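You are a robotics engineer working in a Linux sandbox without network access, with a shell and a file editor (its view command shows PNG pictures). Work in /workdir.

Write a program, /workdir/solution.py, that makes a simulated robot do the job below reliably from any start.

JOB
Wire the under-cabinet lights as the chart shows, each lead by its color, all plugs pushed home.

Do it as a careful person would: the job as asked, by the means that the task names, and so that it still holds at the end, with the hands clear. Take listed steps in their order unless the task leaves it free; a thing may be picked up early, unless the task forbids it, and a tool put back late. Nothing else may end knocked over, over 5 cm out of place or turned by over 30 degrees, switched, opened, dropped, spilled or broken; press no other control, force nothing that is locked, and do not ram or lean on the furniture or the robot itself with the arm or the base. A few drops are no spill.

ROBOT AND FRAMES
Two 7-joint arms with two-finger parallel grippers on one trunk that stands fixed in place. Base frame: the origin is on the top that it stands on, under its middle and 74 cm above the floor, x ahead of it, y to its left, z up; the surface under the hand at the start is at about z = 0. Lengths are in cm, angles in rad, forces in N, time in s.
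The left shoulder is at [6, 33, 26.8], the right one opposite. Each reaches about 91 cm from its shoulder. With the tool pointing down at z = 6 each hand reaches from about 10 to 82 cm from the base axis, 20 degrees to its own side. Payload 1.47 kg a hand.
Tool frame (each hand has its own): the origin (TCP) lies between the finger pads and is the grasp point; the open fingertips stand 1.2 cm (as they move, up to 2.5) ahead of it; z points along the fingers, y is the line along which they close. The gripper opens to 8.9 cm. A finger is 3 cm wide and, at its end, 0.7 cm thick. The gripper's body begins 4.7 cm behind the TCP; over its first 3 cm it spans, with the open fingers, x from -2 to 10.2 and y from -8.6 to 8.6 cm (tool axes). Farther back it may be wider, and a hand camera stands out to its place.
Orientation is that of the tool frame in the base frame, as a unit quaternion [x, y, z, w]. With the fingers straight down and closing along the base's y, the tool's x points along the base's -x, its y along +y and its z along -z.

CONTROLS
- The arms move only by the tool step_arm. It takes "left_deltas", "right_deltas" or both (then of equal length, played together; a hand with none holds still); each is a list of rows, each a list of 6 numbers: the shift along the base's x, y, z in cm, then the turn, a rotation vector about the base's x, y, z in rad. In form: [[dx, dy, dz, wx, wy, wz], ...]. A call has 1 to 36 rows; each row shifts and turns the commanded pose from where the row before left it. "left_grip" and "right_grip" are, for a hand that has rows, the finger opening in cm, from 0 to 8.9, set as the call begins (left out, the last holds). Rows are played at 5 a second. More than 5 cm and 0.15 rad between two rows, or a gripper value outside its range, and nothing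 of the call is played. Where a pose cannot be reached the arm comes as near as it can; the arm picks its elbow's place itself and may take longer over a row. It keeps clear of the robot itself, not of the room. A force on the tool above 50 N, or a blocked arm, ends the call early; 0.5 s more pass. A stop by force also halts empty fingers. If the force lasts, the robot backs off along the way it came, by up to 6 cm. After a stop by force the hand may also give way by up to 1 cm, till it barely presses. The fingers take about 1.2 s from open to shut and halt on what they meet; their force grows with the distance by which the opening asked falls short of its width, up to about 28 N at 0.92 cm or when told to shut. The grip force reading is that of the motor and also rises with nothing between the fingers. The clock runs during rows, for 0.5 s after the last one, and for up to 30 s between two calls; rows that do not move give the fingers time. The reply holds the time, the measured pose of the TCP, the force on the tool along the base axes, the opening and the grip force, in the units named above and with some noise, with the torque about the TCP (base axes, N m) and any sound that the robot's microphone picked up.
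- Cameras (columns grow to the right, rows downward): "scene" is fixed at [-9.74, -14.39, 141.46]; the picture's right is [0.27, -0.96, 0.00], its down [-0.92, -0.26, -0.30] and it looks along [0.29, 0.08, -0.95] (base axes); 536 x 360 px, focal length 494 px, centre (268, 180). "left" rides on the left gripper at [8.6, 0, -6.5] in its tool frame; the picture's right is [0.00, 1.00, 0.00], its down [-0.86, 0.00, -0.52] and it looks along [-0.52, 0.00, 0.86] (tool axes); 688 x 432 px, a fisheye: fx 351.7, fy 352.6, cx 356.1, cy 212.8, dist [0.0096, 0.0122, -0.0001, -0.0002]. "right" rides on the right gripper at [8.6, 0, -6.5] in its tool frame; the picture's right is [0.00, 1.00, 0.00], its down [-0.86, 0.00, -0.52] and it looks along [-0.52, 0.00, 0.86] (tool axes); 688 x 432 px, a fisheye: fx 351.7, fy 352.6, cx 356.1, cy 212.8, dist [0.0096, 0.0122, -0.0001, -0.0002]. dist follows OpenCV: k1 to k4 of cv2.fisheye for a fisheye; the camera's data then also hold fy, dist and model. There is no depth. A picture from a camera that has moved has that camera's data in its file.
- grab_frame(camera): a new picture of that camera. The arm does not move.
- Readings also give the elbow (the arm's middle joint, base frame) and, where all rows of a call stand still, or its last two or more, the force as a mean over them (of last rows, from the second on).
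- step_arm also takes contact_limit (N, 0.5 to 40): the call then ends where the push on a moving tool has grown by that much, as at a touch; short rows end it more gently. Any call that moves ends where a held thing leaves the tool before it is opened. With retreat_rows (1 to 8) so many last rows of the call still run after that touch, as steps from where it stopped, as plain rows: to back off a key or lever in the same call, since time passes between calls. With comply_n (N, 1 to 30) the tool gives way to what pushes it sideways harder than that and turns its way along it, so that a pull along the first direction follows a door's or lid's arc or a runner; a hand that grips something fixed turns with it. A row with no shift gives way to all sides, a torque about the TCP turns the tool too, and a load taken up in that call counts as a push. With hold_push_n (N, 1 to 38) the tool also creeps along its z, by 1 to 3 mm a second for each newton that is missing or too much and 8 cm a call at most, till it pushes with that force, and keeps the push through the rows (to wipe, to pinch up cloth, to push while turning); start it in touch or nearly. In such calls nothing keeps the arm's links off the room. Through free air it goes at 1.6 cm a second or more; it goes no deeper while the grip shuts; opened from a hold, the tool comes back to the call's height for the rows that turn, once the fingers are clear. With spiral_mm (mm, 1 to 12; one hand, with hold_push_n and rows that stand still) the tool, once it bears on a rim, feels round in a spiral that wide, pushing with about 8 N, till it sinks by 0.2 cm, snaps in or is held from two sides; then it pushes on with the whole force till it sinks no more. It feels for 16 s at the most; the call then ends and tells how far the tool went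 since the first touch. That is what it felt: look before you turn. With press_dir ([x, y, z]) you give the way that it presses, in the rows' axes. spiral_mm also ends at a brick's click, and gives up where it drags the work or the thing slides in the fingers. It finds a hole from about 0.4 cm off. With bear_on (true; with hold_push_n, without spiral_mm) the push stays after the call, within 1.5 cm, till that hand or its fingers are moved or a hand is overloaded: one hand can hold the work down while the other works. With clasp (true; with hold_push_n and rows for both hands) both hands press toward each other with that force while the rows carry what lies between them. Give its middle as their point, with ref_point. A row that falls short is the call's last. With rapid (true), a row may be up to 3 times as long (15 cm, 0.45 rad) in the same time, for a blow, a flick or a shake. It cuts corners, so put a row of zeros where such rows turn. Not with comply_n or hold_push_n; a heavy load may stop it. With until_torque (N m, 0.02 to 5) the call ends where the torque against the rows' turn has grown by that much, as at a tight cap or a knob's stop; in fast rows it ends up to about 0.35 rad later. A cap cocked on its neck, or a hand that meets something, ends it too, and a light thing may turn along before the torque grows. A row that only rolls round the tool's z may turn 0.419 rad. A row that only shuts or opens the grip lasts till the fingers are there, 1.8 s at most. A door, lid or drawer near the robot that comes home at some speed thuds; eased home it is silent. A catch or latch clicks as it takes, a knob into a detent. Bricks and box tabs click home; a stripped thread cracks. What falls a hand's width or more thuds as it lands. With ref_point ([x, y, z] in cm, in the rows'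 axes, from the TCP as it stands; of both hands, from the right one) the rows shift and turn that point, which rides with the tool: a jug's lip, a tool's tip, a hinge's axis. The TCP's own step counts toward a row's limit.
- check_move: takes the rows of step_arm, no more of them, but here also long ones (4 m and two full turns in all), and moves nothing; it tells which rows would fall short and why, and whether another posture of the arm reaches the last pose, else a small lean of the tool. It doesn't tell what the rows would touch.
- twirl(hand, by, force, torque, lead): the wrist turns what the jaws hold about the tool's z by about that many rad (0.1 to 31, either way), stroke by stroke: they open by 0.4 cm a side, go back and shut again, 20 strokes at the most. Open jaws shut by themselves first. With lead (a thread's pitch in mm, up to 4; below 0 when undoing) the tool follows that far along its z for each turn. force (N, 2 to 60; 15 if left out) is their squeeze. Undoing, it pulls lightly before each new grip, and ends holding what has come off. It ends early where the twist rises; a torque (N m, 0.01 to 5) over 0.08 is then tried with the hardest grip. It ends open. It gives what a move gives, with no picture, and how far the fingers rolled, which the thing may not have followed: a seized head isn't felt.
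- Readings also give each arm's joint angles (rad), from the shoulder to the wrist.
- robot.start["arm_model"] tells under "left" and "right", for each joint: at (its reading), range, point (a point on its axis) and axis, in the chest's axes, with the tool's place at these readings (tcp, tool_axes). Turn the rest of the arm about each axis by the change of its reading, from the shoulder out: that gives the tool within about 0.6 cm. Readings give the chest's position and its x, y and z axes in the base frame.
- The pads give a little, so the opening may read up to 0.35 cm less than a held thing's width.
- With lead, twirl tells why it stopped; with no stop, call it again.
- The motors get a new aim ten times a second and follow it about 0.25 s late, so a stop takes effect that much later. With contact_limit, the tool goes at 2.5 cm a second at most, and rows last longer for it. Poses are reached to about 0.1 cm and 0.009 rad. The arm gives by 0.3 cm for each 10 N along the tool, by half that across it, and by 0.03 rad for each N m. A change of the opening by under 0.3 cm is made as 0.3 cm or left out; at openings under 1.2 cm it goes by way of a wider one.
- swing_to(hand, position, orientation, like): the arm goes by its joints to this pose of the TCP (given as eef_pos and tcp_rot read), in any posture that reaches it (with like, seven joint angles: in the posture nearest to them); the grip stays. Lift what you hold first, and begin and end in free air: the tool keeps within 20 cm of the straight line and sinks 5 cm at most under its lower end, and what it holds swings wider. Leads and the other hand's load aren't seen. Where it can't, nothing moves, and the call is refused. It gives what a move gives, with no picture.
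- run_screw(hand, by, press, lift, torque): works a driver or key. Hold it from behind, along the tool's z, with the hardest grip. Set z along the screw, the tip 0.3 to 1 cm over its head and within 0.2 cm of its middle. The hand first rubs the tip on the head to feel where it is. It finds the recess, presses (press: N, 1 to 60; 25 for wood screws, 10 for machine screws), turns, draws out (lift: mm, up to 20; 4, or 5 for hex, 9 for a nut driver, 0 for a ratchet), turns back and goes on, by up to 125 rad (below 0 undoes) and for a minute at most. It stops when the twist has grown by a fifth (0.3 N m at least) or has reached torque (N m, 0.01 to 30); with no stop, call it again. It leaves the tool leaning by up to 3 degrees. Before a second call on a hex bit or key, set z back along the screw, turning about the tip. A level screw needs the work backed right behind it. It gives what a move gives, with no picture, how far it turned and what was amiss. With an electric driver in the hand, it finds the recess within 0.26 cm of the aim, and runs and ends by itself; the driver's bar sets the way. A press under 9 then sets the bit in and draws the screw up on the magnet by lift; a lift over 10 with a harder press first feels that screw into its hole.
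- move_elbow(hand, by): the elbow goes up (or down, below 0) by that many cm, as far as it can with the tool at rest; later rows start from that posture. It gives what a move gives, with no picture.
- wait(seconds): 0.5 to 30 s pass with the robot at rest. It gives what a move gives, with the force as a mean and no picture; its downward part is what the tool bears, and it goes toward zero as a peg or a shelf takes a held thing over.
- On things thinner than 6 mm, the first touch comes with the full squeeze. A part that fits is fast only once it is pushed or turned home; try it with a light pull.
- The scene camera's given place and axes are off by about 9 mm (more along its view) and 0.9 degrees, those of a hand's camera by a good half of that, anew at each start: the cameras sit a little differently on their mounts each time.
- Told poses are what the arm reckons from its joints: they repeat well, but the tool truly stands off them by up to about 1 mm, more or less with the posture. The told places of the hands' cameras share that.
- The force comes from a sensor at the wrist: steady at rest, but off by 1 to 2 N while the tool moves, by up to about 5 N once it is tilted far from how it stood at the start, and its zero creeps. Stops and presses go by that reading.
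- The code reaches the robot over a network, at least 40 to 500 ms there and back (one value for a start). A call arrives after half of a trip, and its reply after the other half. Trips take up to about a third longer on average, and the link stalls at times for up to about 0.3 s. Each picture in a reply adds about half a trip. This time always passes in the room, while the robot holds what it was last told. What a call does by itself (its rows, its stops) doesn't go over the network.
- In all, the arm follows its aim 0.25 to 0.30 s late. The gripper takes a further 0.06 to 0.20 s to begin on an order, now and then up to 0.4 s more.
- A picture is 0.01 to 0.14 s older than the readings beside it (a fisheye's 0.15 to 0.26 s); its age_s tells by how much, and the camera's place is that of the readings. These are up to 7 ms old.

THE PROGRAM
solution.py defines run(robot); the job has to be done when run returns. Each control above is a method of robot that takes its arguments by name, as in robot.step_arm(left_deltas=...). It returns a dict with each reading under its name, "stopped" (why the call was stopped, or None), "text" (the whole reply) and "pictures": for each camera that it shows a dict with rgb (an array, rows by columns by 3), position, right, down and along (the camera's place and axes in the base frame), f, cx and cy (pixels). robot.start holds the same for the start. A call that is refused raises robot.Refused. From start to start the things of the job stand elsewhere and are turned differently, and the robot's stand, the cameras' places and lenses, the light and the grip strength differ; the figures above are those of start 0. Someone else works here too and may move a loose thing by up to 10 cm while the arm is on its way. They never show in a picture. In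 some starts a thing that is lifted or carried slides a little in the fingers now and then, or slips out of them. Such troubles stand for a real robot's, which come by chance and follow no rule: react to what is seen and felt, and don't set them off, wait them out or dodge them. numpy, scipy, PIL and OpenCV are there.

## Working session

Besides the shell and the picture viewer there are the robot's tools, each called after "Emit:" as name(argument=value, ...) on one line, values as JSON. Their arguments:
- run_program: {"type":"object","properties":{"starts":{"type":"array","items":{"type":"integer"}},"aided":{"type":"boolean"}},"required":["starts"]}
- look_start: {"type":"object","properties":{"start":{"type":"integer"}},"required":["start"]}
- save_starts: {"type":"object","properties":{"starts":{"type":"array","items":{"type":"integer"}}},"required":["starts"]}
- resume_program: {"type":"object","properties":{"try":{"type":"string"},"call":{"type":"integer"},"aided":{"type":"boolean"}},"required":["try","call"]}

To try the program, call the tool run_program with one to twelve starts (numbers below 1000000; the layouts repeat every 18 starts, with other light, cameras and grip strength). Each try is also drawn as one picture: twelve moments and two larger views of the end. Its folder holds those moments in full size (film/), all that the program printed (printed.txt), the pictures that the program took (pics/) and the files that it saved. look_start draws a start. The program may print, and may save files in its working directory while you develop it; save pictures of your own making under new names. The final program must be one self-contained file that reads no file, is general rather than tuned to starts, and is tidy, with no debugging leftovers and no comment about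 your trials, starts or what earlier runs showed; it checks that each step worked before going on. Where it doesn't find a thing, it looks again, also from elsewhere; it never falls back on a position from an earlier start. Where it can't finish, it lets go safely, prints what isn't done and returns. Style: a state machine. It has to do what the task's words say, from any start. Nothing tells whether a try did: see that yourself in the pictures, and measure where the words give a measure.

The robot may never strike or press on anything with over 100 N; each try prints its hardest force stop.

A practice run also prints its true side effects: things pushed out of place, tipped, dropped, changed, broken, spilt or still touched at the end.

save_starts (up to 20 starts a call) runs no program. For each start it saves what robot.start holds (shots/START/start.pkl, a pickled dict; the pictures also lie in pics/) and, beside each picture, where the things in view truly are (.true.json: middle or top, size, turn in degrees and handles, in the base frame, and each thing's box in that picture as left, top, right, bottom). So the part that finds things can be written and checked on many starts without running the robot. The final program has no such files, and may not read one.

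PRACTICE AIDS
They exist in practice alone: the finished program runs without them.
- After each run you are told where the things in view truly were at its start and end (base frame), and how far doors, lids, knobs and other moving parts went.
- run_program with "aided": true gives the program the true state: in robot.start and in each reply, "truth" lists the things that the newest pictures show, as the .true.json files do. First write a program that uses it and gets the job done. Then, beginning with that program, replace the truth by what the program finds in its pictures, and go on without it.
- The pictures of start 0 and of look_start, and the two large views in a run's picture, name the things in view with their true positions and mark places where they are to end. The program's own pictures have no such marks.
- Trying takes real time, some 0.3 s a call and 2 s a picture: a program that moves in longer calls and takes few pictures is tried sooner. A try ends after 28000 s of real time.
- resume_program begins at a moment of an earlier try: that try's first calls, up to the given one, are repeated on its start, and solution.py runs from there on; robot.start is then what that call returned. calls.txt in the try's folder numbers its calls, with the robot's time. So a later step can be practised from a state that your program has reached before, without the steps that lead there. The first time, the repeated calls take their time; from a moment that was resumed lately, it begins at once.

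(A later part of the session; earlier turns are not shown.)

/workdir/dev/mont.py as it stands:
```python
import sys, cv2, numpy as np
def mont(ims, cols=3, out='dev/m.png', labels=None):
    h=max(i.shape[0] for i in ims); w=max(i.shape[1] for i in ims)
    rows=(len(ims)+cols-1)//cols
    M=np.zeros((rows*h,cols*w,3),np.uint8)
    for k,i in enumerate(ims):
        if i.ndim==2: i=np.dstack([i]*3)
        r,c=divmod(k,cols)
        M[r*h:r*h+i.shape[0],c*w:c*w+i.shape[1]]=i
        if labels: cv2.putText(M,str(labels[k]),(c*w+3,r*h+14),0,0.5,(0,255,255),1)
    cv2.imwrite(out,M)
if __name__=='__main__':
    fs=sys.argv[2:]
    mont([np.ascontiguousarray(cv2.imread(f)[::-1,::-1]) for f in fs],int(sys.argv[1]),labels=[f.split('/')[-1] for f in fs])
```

Emit:
run_program(starts=[3,6,10,5], aided=true)

```text
start 3: the program ran to its end; ended at 40 s after 44 calls; force stops 0; side effects: none; picture: runs/004_start3/film.png
truly, at the start (base frame, cm): yellow lead middle [24.3, 28.2, 0.3]; yellow plug middle [34.1, 34.9, 0.6], turned -70.0 degrees; yellow plug middle [36.1, 29.2, 0.6], turned -70.0 degrees; black lead middle [15.6, 9.7, 0.3]; black plug middle [26.5, 15.6, 0.6], turned -70.0 degrees; black plug middle [26.6, 10.0, 0.6], turned -70.0 degrees; red lead middle [20.5, 2.6, 0.4]; red plug middle [32.5, 2.9, 0.6], turned -97.0 degrees; red plug middle [30.7, -2.7, 0.6], turned -105.0 degrees; blue lead middle [24.5, -8.0, 0.3]; blue plug middle [36.2, -8.5, 0.6], turned -108.0 degrees; blue plug middle [34.4, -14.3, 0.6], turned -108.0 degrees; green lead middle [25.9, -25.4, 0.3]; green plug middle [36.9, -21.4, 0.6], turned -85.0 degrees; green plug middle [37.5, -27.4, 0.6], turned -85.0 degrees; wiring chart middle [70.9, 2.0,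 13.3], turned -90.0 degrees
truly, at the end (base frame, cm): yellow lead middle [24.3, 28.2, 0.3]; yellow plug middle [34.1, 34.9, 0.6], turned -70.0 degrees; yellow plug middle [36.1, 29.2, 0.6], turned -70.0 degrees; black lead middle [15.6, 9.7, 0.3]; black plug middle [26.5, 15.6, 0.6], turned -70.0 degrees; black plug middle [26.6, 10.0, 0.6], turned -70.0 degrees; red lead middle [20.5, 2.6, 0.4]; red plug middle [32.5, 2.9, 0.6], turned -97.0 degrees; red plug middle [30.7, -2.7, 0.6], turned -105.0 degrees; blue lead middle [24.5, -8.0, 0.3]; blue plug middle [36.2, -8.5, 0.6], turned -108.0 degrees; blue plug middle [34.4, -14.3, 0.6], turned -108.0 degrees; green lead middle [25.9, -25.4, 0.3]; green plug middle [36.9, -21.4, 0.6], turned -85.0 degrees; green plug middle [37.5, -27.4, 0.6], turned -85.0 degrees; wiring chart middle [70.9, 2.0, 13.3], turned -90.0 degrees
<class 'list'> [{'name': 'yellow lead', 'centre': [24.3, 28.2, 0.3], 'corners': [[34.1, 28.5, 0.6], [32.1, 34.2, 0.6], [16.6, 27.7, 0.2], [18.0, 23.7, 0.2]], 'top_z': 0.6}, {'name': 'yellow plug', 'centre': [34.1, 34.9, 0.6], 'size': [1.2, 1.2, 4.6], 'yaw': -70.0, 'tilt': 90, 'foot_top_z': [0.0, 1.2]}]

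start 6: the program ran to its end; ended at 46 s after 44 calls; force stops 0; side effects: none; picture: runs/004_start6/film.png
truly, at the start (base frame, cm): yellow lead middle [15.9, 21.8, 0.3]; yellow plug middle [27.5, 24.1, 0.6], turned -93.0 degrees; yellow plug middle [27.2, 18.1, 0.6], turned -93.0 degrees; black lead middle [26.0, 14.3, 0.3]; black plug middle [37.5, 17.2, 0.6], turned -92.0 degrees; black plug middle [37.3, 11.2, 0.6], turned -92.0 degrees; red lead middle [21.5, -4.3, 0.3]; red plug middle [31.8, 0.9, 0.6], turned -79.0 degrees; red plug middle [33.5, -4.8, 0.6], turned -79.0 degrees; blue lead middle [17.5, -10.7, 0.4]; blue plug middle [28.7, -14.6, 0.6], turned -123.0 degrees; blue plug middle [25.2, -19.3, 0.6], turned -124.0 degrees; green lead middle [23.7, -41.4, 0.3]; green plug middle [34.3, -36.3, 0.6], turned -79.0 degrees; green plug middle [35.4, -42.2, 0.6], turned -79.0 degrees; wiring chart middle [70.9, -8.0, 13.3], turned -90.0 degrees
truly, at the end (base frame, cm): yellow lead middle [15.9, 21.8, 0.3]; yellow plug middle [27.5, 24.1, 0.6], turned -93.0 degrees; yellow plug middle [27.2, 18.1, 0.6], turned -93.0 degrees; black lead middle [26.0, 14.3, 0.3]; black plug middle [37.5, 17.2, 0.6], turned -92.0 degrees; black plug middle [37.3, 11.2, 0.6], turned -92.0 degrees; red lead middle [21.5, -4.3, 0.3]; red plug middle [31.8, 0.9, 0.6], turned -79.0 degrees; red plug middle [33.5, -4.8, 0.6], turned -79.0 degrees; blue lead middle [17.5, -10.7, 0.4]; blue plug middle [28.7, -14.6, 0.6], turned -123.0 degrees; blue plug middle [25.2, -19.3, 0.6], turned -124.0 degrees; green lead middle [23.7, -41.4, 0.3]; green plug middle [34.3, -36.3, 0.6], turned -79.0 degrees; green plug middle [35.4, -42.2, 0.6],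 turned -79.0 degrees; wiring chart middle [70.9, -8.0, 13.3], turned -90.0 degrees
<class 'list'> [{'name': 'yellow lead', 'centre': [15.9, 21.8, 0.3], 'corners': [[25.4, 24.2, 0.6], [8.7, 24.3, 0.2], [8.4, 20.1, 0.2], [25.0, 18.2, 0.6]], 'top_z': 0.6}, {'name': 'yellow plug', 'centre': [27.5, 24.1, 0.6], 'size': [1.2, 1.2, 4.6], 'yaw': -93.0, 'tilt': 90, 'foot_top_z': [0.0, 1.2]}]

start 10: the program ran to its end; ended at 42 s after 44 calls; force stops 0; side effects: none; picture: runs/004_start10/film.png
truly, at the start (base frame, cm): yellow lead middle [13.2, 16.4, 0.3]; yellow plug middle [24.8, 18.8, 0.6], turned -93.0 degrees; yellow plug middle [24.5, 12.8, 0.6], turned -93.0 degrees; black lead middle [13.4, 7.1, 0.4]; black plug middle [25.0, 9.6, 0.6], turned -92.0 degrees; black plug middle [24.6, 3.6, 0.7], turned -93.0 degrees; red lead middle [21.5, -0.8, 0.3]; red plug middle [32.3, -5.6, 0.6], turned -129.0 degrees; red plug middle [28.6, -10.3, 0.6], turned -129.0 degrees; blue lead middle [21.4, -20.9, 0.3]; blue plug middle [32.5, -18.5, 0.6], turned -95.0 degrees; blue plug middle [33.1, -24.5, 0.6], turned -94.0 degrees; green lead middle [13.6, -20.9, 0.4]; green plug middle [25.4, -19.1, 0.6], turned -96.0 degrees; green plug middle [24.5, -25.0, 0.6], turned -92.0 degrees; wiring chart middle [65.9, -3.0, 13.3], turned -90.0 degrees
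truly, at the end (base frame, cm): yellow lead middle [13.2, 16.4, 0.3]; yellow plug middle [24.8, 18.8, 0.6], turned -93.0 degrees; yellow plug middle [24.5, 12.8, 0.6], turned -93.0 degrees; black lead middle [13.4, 7.1, 0.4]; black plug middle [25.0, 9.6, 0.6], turned -92.0 degrees; black plug middle [24.6, 3.6, 0.7], turned -93.0 degrees; red lead middle [21.5, -0.8, 0.3]; red plug middle [32.3, -5.6, 0.6], turned -129.0 degrees; red plug middle [28.6, -10.3, 0.6], turned -129.0 degrees; blue lead middle [21.4, -20.9, 0.3]; blue plug middle [32.5, -18.5, 0.6], turned -95.0 degrees; blue plug middle [33.1, -24.5, 0.6], turned -94.0 degrees; green lead middle [13.6, -20.9, 0.4]; green plug middle [25.4, -19.1, 0.6], turned -96.0 degrees; green plug middle [24.5, -25.0, 0.6], turned -92.0 degrees; wiring chart middle [65.9, -3.0, 13.3], turned -90.0 degrees
<class 'list'> [{'name': 'yellow lead', 'centre': [13.2, 16.4, 0.3], 'corners': [[22.7, 18.9, 0.6], [6.0, 18.9, 0.2], [5.7, 14.7, 0.2], [22.4, 12.9, 0.6]], 'top_z': 0.6}, {'name': 'yellow plug', 'centre': [24.8, 18.8, 0.6], 'size': [1.2, 1.2, 4.6], 'yaw': -93.0, 'tilt': 90, 'foot_top_z': [0.0, 1.2]}]

start 5: the program ran to its end; ended at 50 s after 44 calls; force stops 0; side effects: none; picture: runs/004_start5/film.png
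truly, at the start (base frame, cm): yellow lead middle [23.4, 47.4, 0.3]; yellow plug middle [35.2, 47.4, 0.6], turned -105.0 degrees; yellow plug middle [33.6, 41.6, 0.6], turned -105.0 degrees; black lead middle [15.1, 19.5, 0.3]; black plug middle [26.3, 22.9, 0.6], turned -88.0 degrees; black plug middle [26.5, 16.9, 0.6], turned -88.0 degrees; red lead middle [23.8, 3.4, 0.4]; red plug middle [31.3, 12.3, 0.6], turned -55.0 degrees; red plug middle [35.0, 7.5, 0.6], turned -54.0 degrees; blue lead middle [22.9, 1.0, 0.5]; blue plug middle [35.1, 3.3, 0.7], turned -91.0 degrees; blue plug middle [33.4, -2.8, 0.6], turned -91.0 degrees; green lead middle [16.1, -12.1, 0.3]; green plug middle [27.8, -10.4, 0.6], turned -97.0 degrees; green plug middle [27.1, -16.4, 0.6], turned -97.0 degrees; wiring chart middle [70.9, 12.0, 13.3], turned -90.0 degrees
truly, at the end (base frame, cm): yellow lead middle [23.4, 47.4, 0.3]; yellow plug middle [35.2, 47.4, 0.6], turned -105.0 degrees; yellow plug middle [33.6, 41.6, 0.6], turned -105.0 degrees; black lead middle [15.1, 19.5, 0.3]; black plug middle [26.3, 22.9, 0.6], turned -88.0 degrees; black plug middle [26.5, 16.9, 0.6], turned -88.0 degrees; red lead middle [23.8, 3.4, 0.4]; red plug middle [31.3, 12.3, 0.6], turned -55.0 degrees; red plug middle [35.0, 7.5, 0.6], turned -54.0 degrees; blue lead middle [22.9, 1.0, 0.5]; blue plug middle [35.1, 3.3, 0.7], turned -91.0 degrees; blue plug middle [33.4, -2.8, 0.6], turned -91.0 degrees; green lead middle [16.1, -12.1, 0.3]; green plug middle [27.8, -10.4, 0.6], turned -97.0 degrees; green plug middle [27.1, -16.4, 0.6], turned -97.0 degrees; wiring chart middle [70.9, 12.0, 13.3], turned -90.0 degrees
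<class 'list'> [{'name': 'yellow lead', 'centre': [23.4, 47.4, 0.3], 'corners': [[33.1, 47.9, 0.6], [16.8, 51.3, 0.2], [15.7, 47.2, 0.2], [31.6, 42.1, 0.6]], 'top_z': 0.6}, {'name': 'yellow plug', 'centre': [35.2, 47.4, 0.6], 'size': [1.2, 1.2, 4.6], 'yaw': -105.0, 'tilt': 90, 'foot_top_z': [0.0, 1.2]}]
short left [34.9 34.   8. ] [35.23 32.94  9.34] 0.062 None
short left [34.9 46.   8. ] [34.92 16.49  7.93] 0.002 None
short right [34.9  6.   8. ] [ 34.9  -23.04   7.93] 0.005 None
```

```bash
cd /workdir; cat > dev/cal1.py <<'EOF'
import numpy as np, cv2, pickle, time
from scipy.spatial.transform import Rotation as Rot
from scipy.optimize import least_squares

class View:
    """picture + camera, with mount correction (6-vector in camera axes)"""
    def __init__(s, p, fix=None):
        s.rgb = p['rgb']
        u, _, v = np.linalg.svd(np.array([p['right'], p['down'], p['along']], float).T)
        s.R0, s.c0 = u @ v, np.array(p['position'], float)
        s.f = np.array([p['f'], p.get('fy', p['f'])]); s.pp = np.array([p['cx'], p['cy']], float)
        s.k = np.array(p['dist'], float)
        s.set(np.zeros(6) if fix is None else fix)
    def set(s, fix):
        s.c = s.c0 + s.R0 @ fix[:3]; s.R = s.R0 @ Rot.from_rotvec(fix[3:6]).as_matrix()
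    def proj(s, P):
        q = (np.asarray(P, float) - s.c) @ s.R
        r = np.hypot(q[..., 0], q[..., 1]) + 1e-12; t = np.arctan2(r, q[..., 2]); t2 = t * t; k = s.k
        d = t * (1 + t2 * (k[0] + t2 * (k[1] + t2 * (k[2] + t2 * k[3])))) / r
        return q[..., :2] * d[..., None] * s.f + s.pp
    def local(s, uv):
        m = (np.asarray(uv, float) - s.pp) / s.f
        d = np.linalg.norm(m, axis=-1) + 1e-12; t = d.copy(); k = s.k
        for _ in range(6):
            t2 = t * t; t = d / (1 + t2 * (k[0] + t2 * (k[1] + t2 * (k[2] + t2 * k[3]))))
        return np.concatenate([m * (np.sin(t) / d)[..., None], np.cos(t)[..., None]], -1)
    def rays(s, uv): return s.local(uv) @ s.R.T
    def warp(s, P, img=None, interp=cv2.INTER_CUBIC):
        uv = s.proj(P).astype(np.float32)
        return cv2.remap(s.rgb if img is None else img, uv[..., 0], uv[..., 1], interp)
    def valid(s):
        h, w = s.rgb.shape[:2]
        v, u = np.mgrid[:h, :w]
        m = (u > 8) & (u < w - 9) & (v > 4) & (v < h - 5) & (np.hypot(u - s.pp[0], v - s.pp[1]) < 365)
        m &= ~((v > 245) & (np.abs(u - s.pp[0]) > 85) & (np.abs(u - s.pp[0]) < 200 + (v - 245) * 0.8))
        return m.astype(np.uint8)

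def tracks(views, anchor, res=0.07):
    xs = np.arange(anchor[0] + 16, anchor[0] - 16, -res); ys = np.arange(anchor[1] + 24, anchor[1] - 24, -res)
    X, Y = np.meshgrid(xs, ys, indexing='ij'); P = np.dstack([X, Y, np.full_like(X, 3.0)])
    tops, masks = [], []
    for v in views:
        g = cv2.cvtColor(v.rgb, cv2.COLOR_RGB2GRAY).astype(np.float32)
        tops.append(cv2.GaussianBlur(v.warp(P, g), (0, 0), 1.0)); masks.append(cv2.erode(v.warp(P, v.valid(), cv2.INTER_NEAREST), np.ones((25, 25), np.uint8)))
    pts = cv2.goodFeaturesToTrack(tops[0], 250, 0.002, 14, mask=masks[0], blockSize=13)[:, 0].astype(int)
    w, S = 11, 34
    obs = np.full((len(pts), len(views), 2), np.nan)
    world = lambda c, r: np.array([xs[0] - r * res, ys[0] - c * res, 3.0])
    for i, (c, r) in enumerate(pts):
        if min(c, r) < w + S or r >= len(xs) - w - S or c >= len(ys) - w - S: continue
        T = tops[0][r - w:r + w + 1, c - w:c + w + 1]
        obs[i, 0] = views[0].proj(world(c, r))
        for j in range(1, len(views)):
            sc = cv2.matchTemplate(tops[j][r - w - S:r + w + S + 1, c - w - S:c + w + S + 1], T, cv2.TM_CCOEFF_NORMED)
            a, b = np.unravel_index(sc.argmax(), sc.shape)
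            if sc[a, b] < 0.88 or not (0 < a < 2 * S and 0 < b < 2 * S) or not masks[j][r + a - S, c + b - S]: continue
            N = sc[a - 1:a + 2, b - 1:b + 2].astype(float)
            gr = np.array([N[2, 1] - N[0, 1], N[1, 2] - N[1, 0]]) / 2
            hxy = (N[2, 2] + N[0, 0] - N[0, 2] - N[2, 0]) / 4
            Hs = np.array([[N[2, 1] + N[0, 1] - 2 * N[1, 1], hxy], [hxy, N[1, 2] + N[1, 0] - 2 * N[1, 1]]])
            if np.linalg.eigvalsh(Hs)[1] > -0.004: continue
            da, db = -np.linalg.solve(Hs, gr)
            if max(abs(da), abs(db)) < 1: obs[i, j] = views[j].proj(world(c + b - S + db, r + a - S + da))
    return obs[np.isfinite(obs[..., 0]).sum(1) >= 4]

def solve(views, obs):
    seen = np.isfinite(obs[..., 0])
    loc = np.stack([v.local(np.nan_to_num(obs[:, j])) for j, v in enumerate(views)], 1)
    W = seen.astype(float)
    def miss(fix):
        for v in views: v.set(fix)
        d = np.stack([loc[:, j] @ v.R.T for j, v in enumerate(views)], 1); c = np.array([v.c for v in views])
        Q = (np.eye(3) - d[..., None] * d[..., None, :])
        A = (Q * W[..., None, None]).sum(1) + 1e-9 * np.eye(3); b = (np.einsum('pjab,jb->pja', Q, c) * W[..., None]).sum(1)
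        X = np.linalg.solve(A, b[..., None])[..., 0]
        e = X[:, None] - c
        return np.einsum('pjab,pjb->pja', Q, e) / np.linalg.norm(e, axis=-1, keepdims=True) * 350, X
    fix = np.zeros(6)
    for sc in (8, 4, 2, 1, 0.7, 0.5, 0.5):
        f = lambda x: np.r_[(miss(x)[0] * np.sqrt(W)[..., None]).ravel(), x[:3] / 1.0, x[3:] / 0.02]
        fix = least_squares(f, fix, x_scale=[1, 1, 1, .03, .03, .03], max_nfev=6).x
        e, X = miss(fix); e = np.linalg.norm(e, axis=-1)
        W = seen / (1 + (e / sc) ** 2) ** 2 + 1e-6 * seen
    return fix, e[seen], X, W

if __name__ == '__main__':
    np.set_printoptions(precision=3, suppress=True, linewidth=200)
    out = {}
    for s, yc, xf in ((3, 2, 43), (6, -8, 43), (10, -3, 38), (5, 12, 43)):
        log = pickle.load(open(f'runs/004_start{s}/log.pkl', 'rb'))
        for h, sg in (('left', 1), ('right', -1)):
            t = time.time()
            V = [View(e['pic']) for e in log if e['hand'] == h and e['name'].startswith('cal')]
            obs = tracks(V, (xf, yc + 20 * sg)); fix, e, X, W = solve(V, obs)
            good = W.sum(1) > 3
            z = X[good, 2]
            print(s, h, len(obs), fix[:3], np.degrees(fix[3:]), 'med', np.median(e).round(2), (e < 1).mean().round(2), 'z0', np.median(z[z < 0.4]).round(3), (z < 0.4).sum(), 'ztop', np.median(z[z > 3]).round(2), round(time.time() - t, 1))
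            out[s, h] = fix
    pickle.dump(out, open('dev/fix1.pkl', 'wb'))
EOF
python3 dev/cal1.py; python3 - <<'EOF'
import sys; sys.path.insert(0,'dev')
from mont import mont
import pickle, numpy as np
log=pickle.load(open('runs/004_start6/log.pkl','rb'))
L=[e for e in log if e['hand']=='left' and e['name'] in ('cal0','cal1','cal2','cal4','sock0','sock1','leads','chart','fingers')]
mont([e['pic']['rgb'][::-1,::-1,::-1].copy() for e in L],3,labels=[e['name'] for e in L])
EOF
```

```text
3 left 78 [0.112 0.061 0.273] [-0.492  0.476  0.245] med 0.25 0.91 z0 -0.016 14 ztop 4.63 0.3
3 right 77 [-0.564  0.28   0.472] [-0.527 -0.664  0.224] med 0.32 0.8 z0 -0.01 16 ztop 4.64 0.4
6 left 77 [-0.152 -0.798  1.274] [ 0.142  0.076 -0.193] med 0.23 0.9 z0 0.105 28 ztop 4.71 0.3
6 right 79 [-0.114  0.718  0.153] [-0.083 -0.561 -0.223] med 0.25 0.85 z0 -0.043 26 ztop 4.66 0.4
10 left 69 [ 0.085 -0.023 -1.358] [-0.243  0.61  -0.721] med 0.24 0.93 z0 0.054 15 ztop 4.72 0.3
10 right 88 [ 0.438 -0.529 -0.466] [-0.079  0.37  -0.045] med 0.28 0.83 z0 0.057 28 ztop 4.7 0.4
5 left 87 [-0.268 -0.233  0.018] [-0.549 -0.21   0.322] med 0.24 0.89 z0 0.032 16 ztop 4.67 0.4
5 right 79 [0.168 0.593 0.557] [ 0.243  0.329 -0.783] med 0.3 0.83 z0 -0.04 11 ztop 4.64 0.4
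```

View /workdir/dev/m.png

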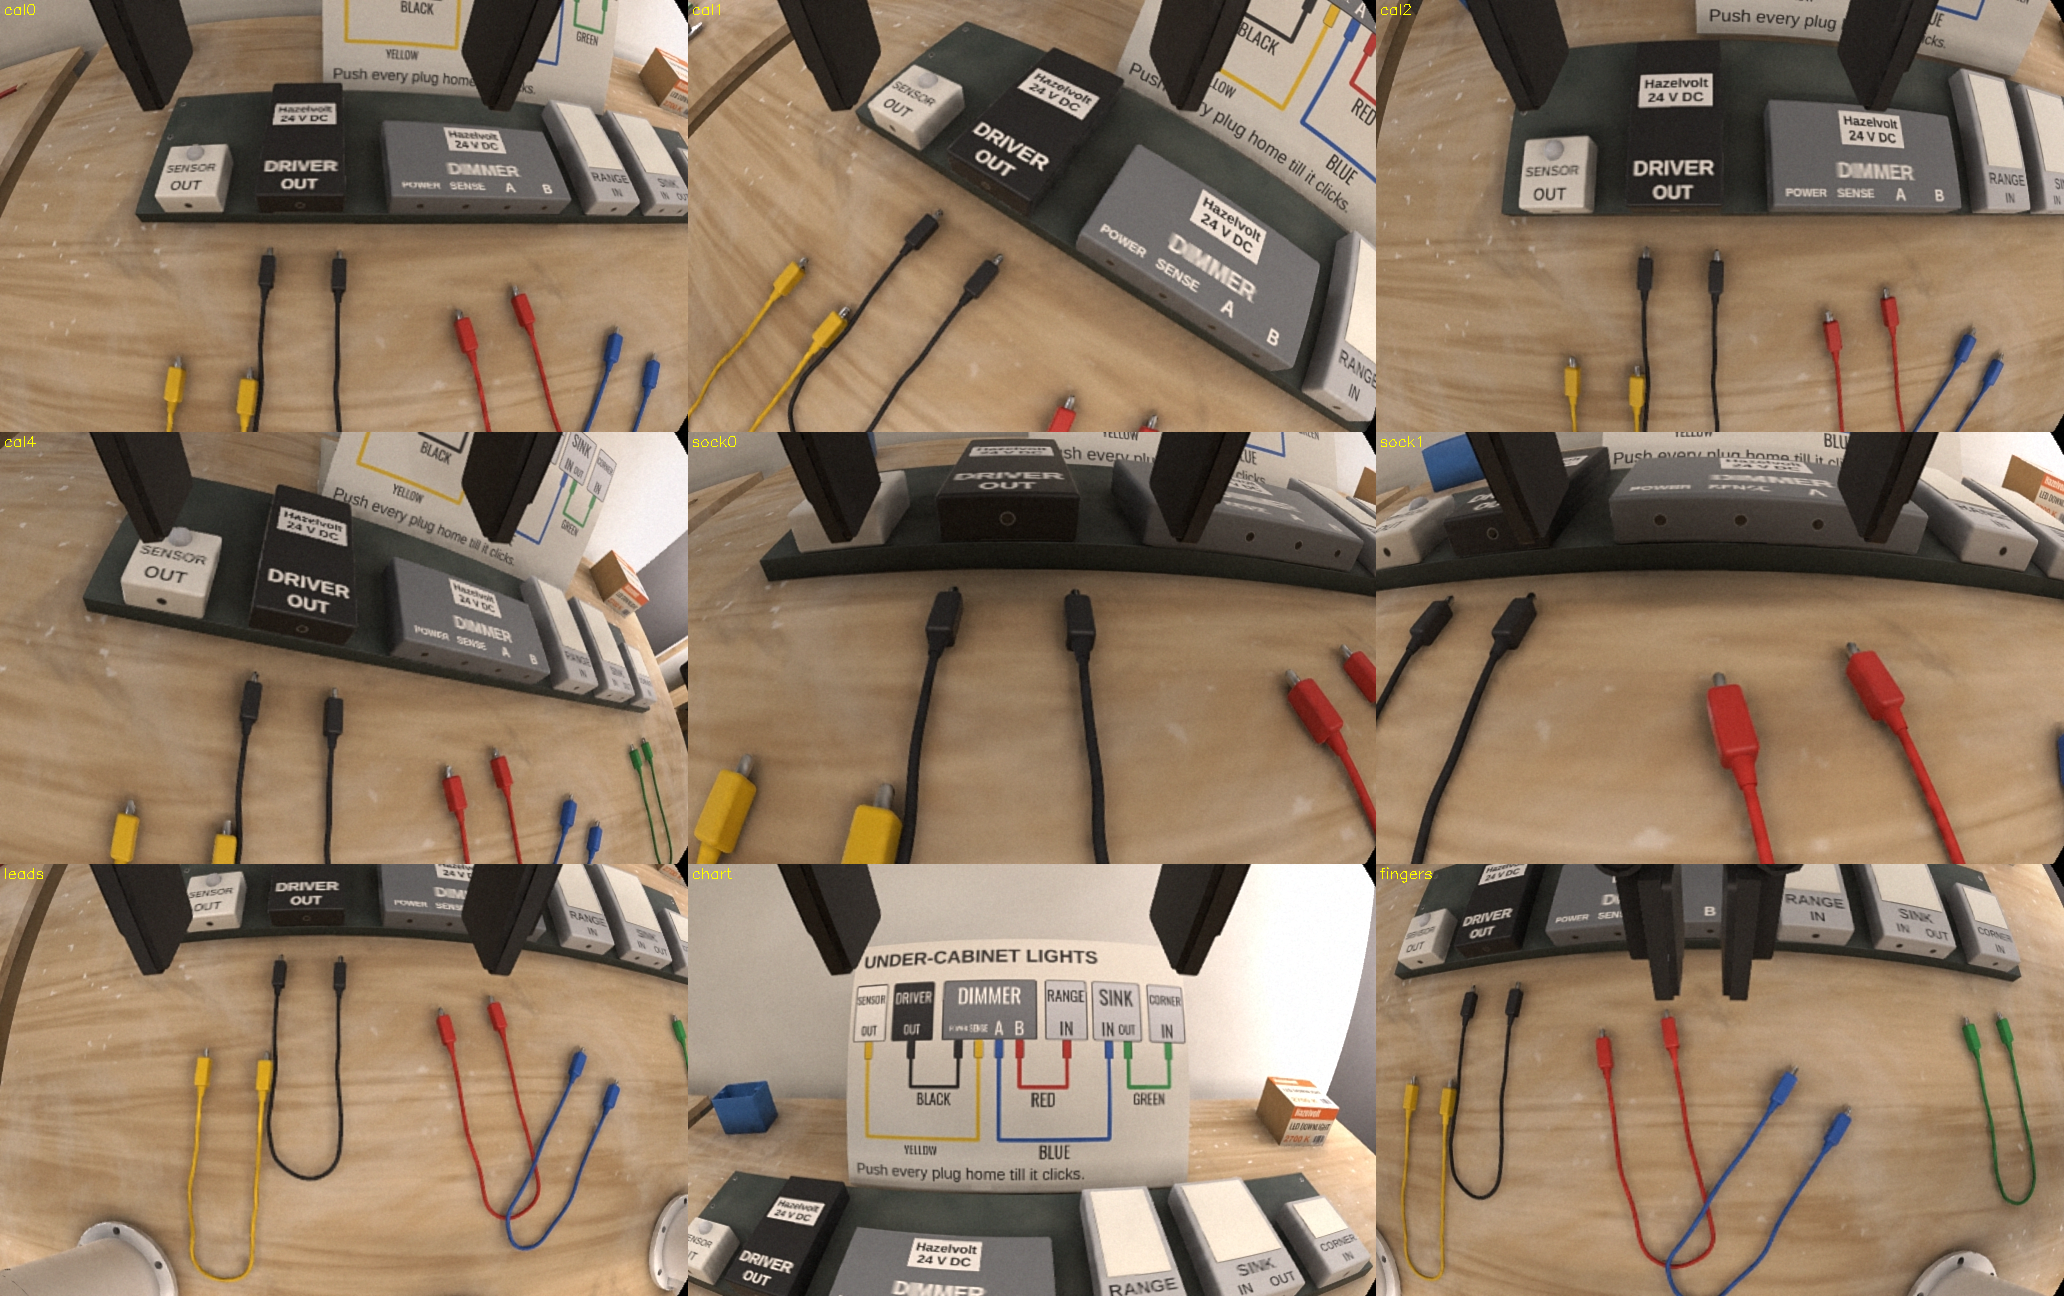

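```bash
cd /workdir; python3 - <<'EOF'
import sys; sys.path.insert(0,'dev')
from mont import mont
from cal1 import *
F=pickle.load(open('dev/fix1.pkl','rb'))
ims=[];lab=[]
for s in (3,6,10,5):
    log=pickle.load(open(f'runs/004_start{s}/log.pkl','rb'))
    for e in log:
        if e['name']=='fingers':
            v=View(e['pic'],F[s,e['hand']]); R=Rot.from_quat(e['quat'])
            zs=np.arange(-2,4,0.02); ys=np.arange(2.4,-2.4,-0.02)
            Z,Y=np.meshgrid(zs,ys,indexing='ij'); P=np.dstack([np.full_like(Z,1.0),Y,Z])
            im=v.warp(R.apply(P.reshape(-1,3)).reshape(P.shape)+e['pos'])[...,::-1].copy()
            im=(255*(im/255.)**0.6).astype(np.uint8)
            for z in (0,1,2,3): cv2.line(im,(0,(z+2)*50),(240,(z+2)*50),(255,0,255),1)
            for y in (-0.6,0,0.6): cv2.line(im,(int(120+y*50),0),(int(120+y*50),300),(255,255,0),1)
            ims.append(im); lab.append(f"{s} {e['hand']} {e['gap']}")
mont(ims,8,'dev/m1.png',labels=lab)
ims=[];lab=[]
for s,yc,xf in ((3,2,43),(6,-8,43)):
    log=pickle.load(open(f'runs/004_start{s}/log.pkl','rb'))
    for e in log:
        if e['name'] in('sock0','sock1','sock3'):
            v=View(e['pic'],F[s,e['hand']])
            zs=np.arange(5.5,-0.5,-0.0417); ys=np.arange(yc+40,yc-40,-0.0417)
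            Z,Y=np.meshgrid(zs,ys,indexing='ij'); P=np.dstack([np.full_like(Z,xf+1.0),Y,Z])
            im=v.warp(P)[...,::-1].copy()
            ims.append(im); lab.append(f"{s} {e['hand']} {e['name']}")
mont(ims[:8],1,'dev/m2.png',labels=lab)
a=cv2.imread('dev/m1.png');b=cv2.imread('dev/m2.png'); cv2.imwrite('dev/m.png',np.vstack([a[:,:1919],b[:,:1919]]))
EOF
```

```text
(no output)
```

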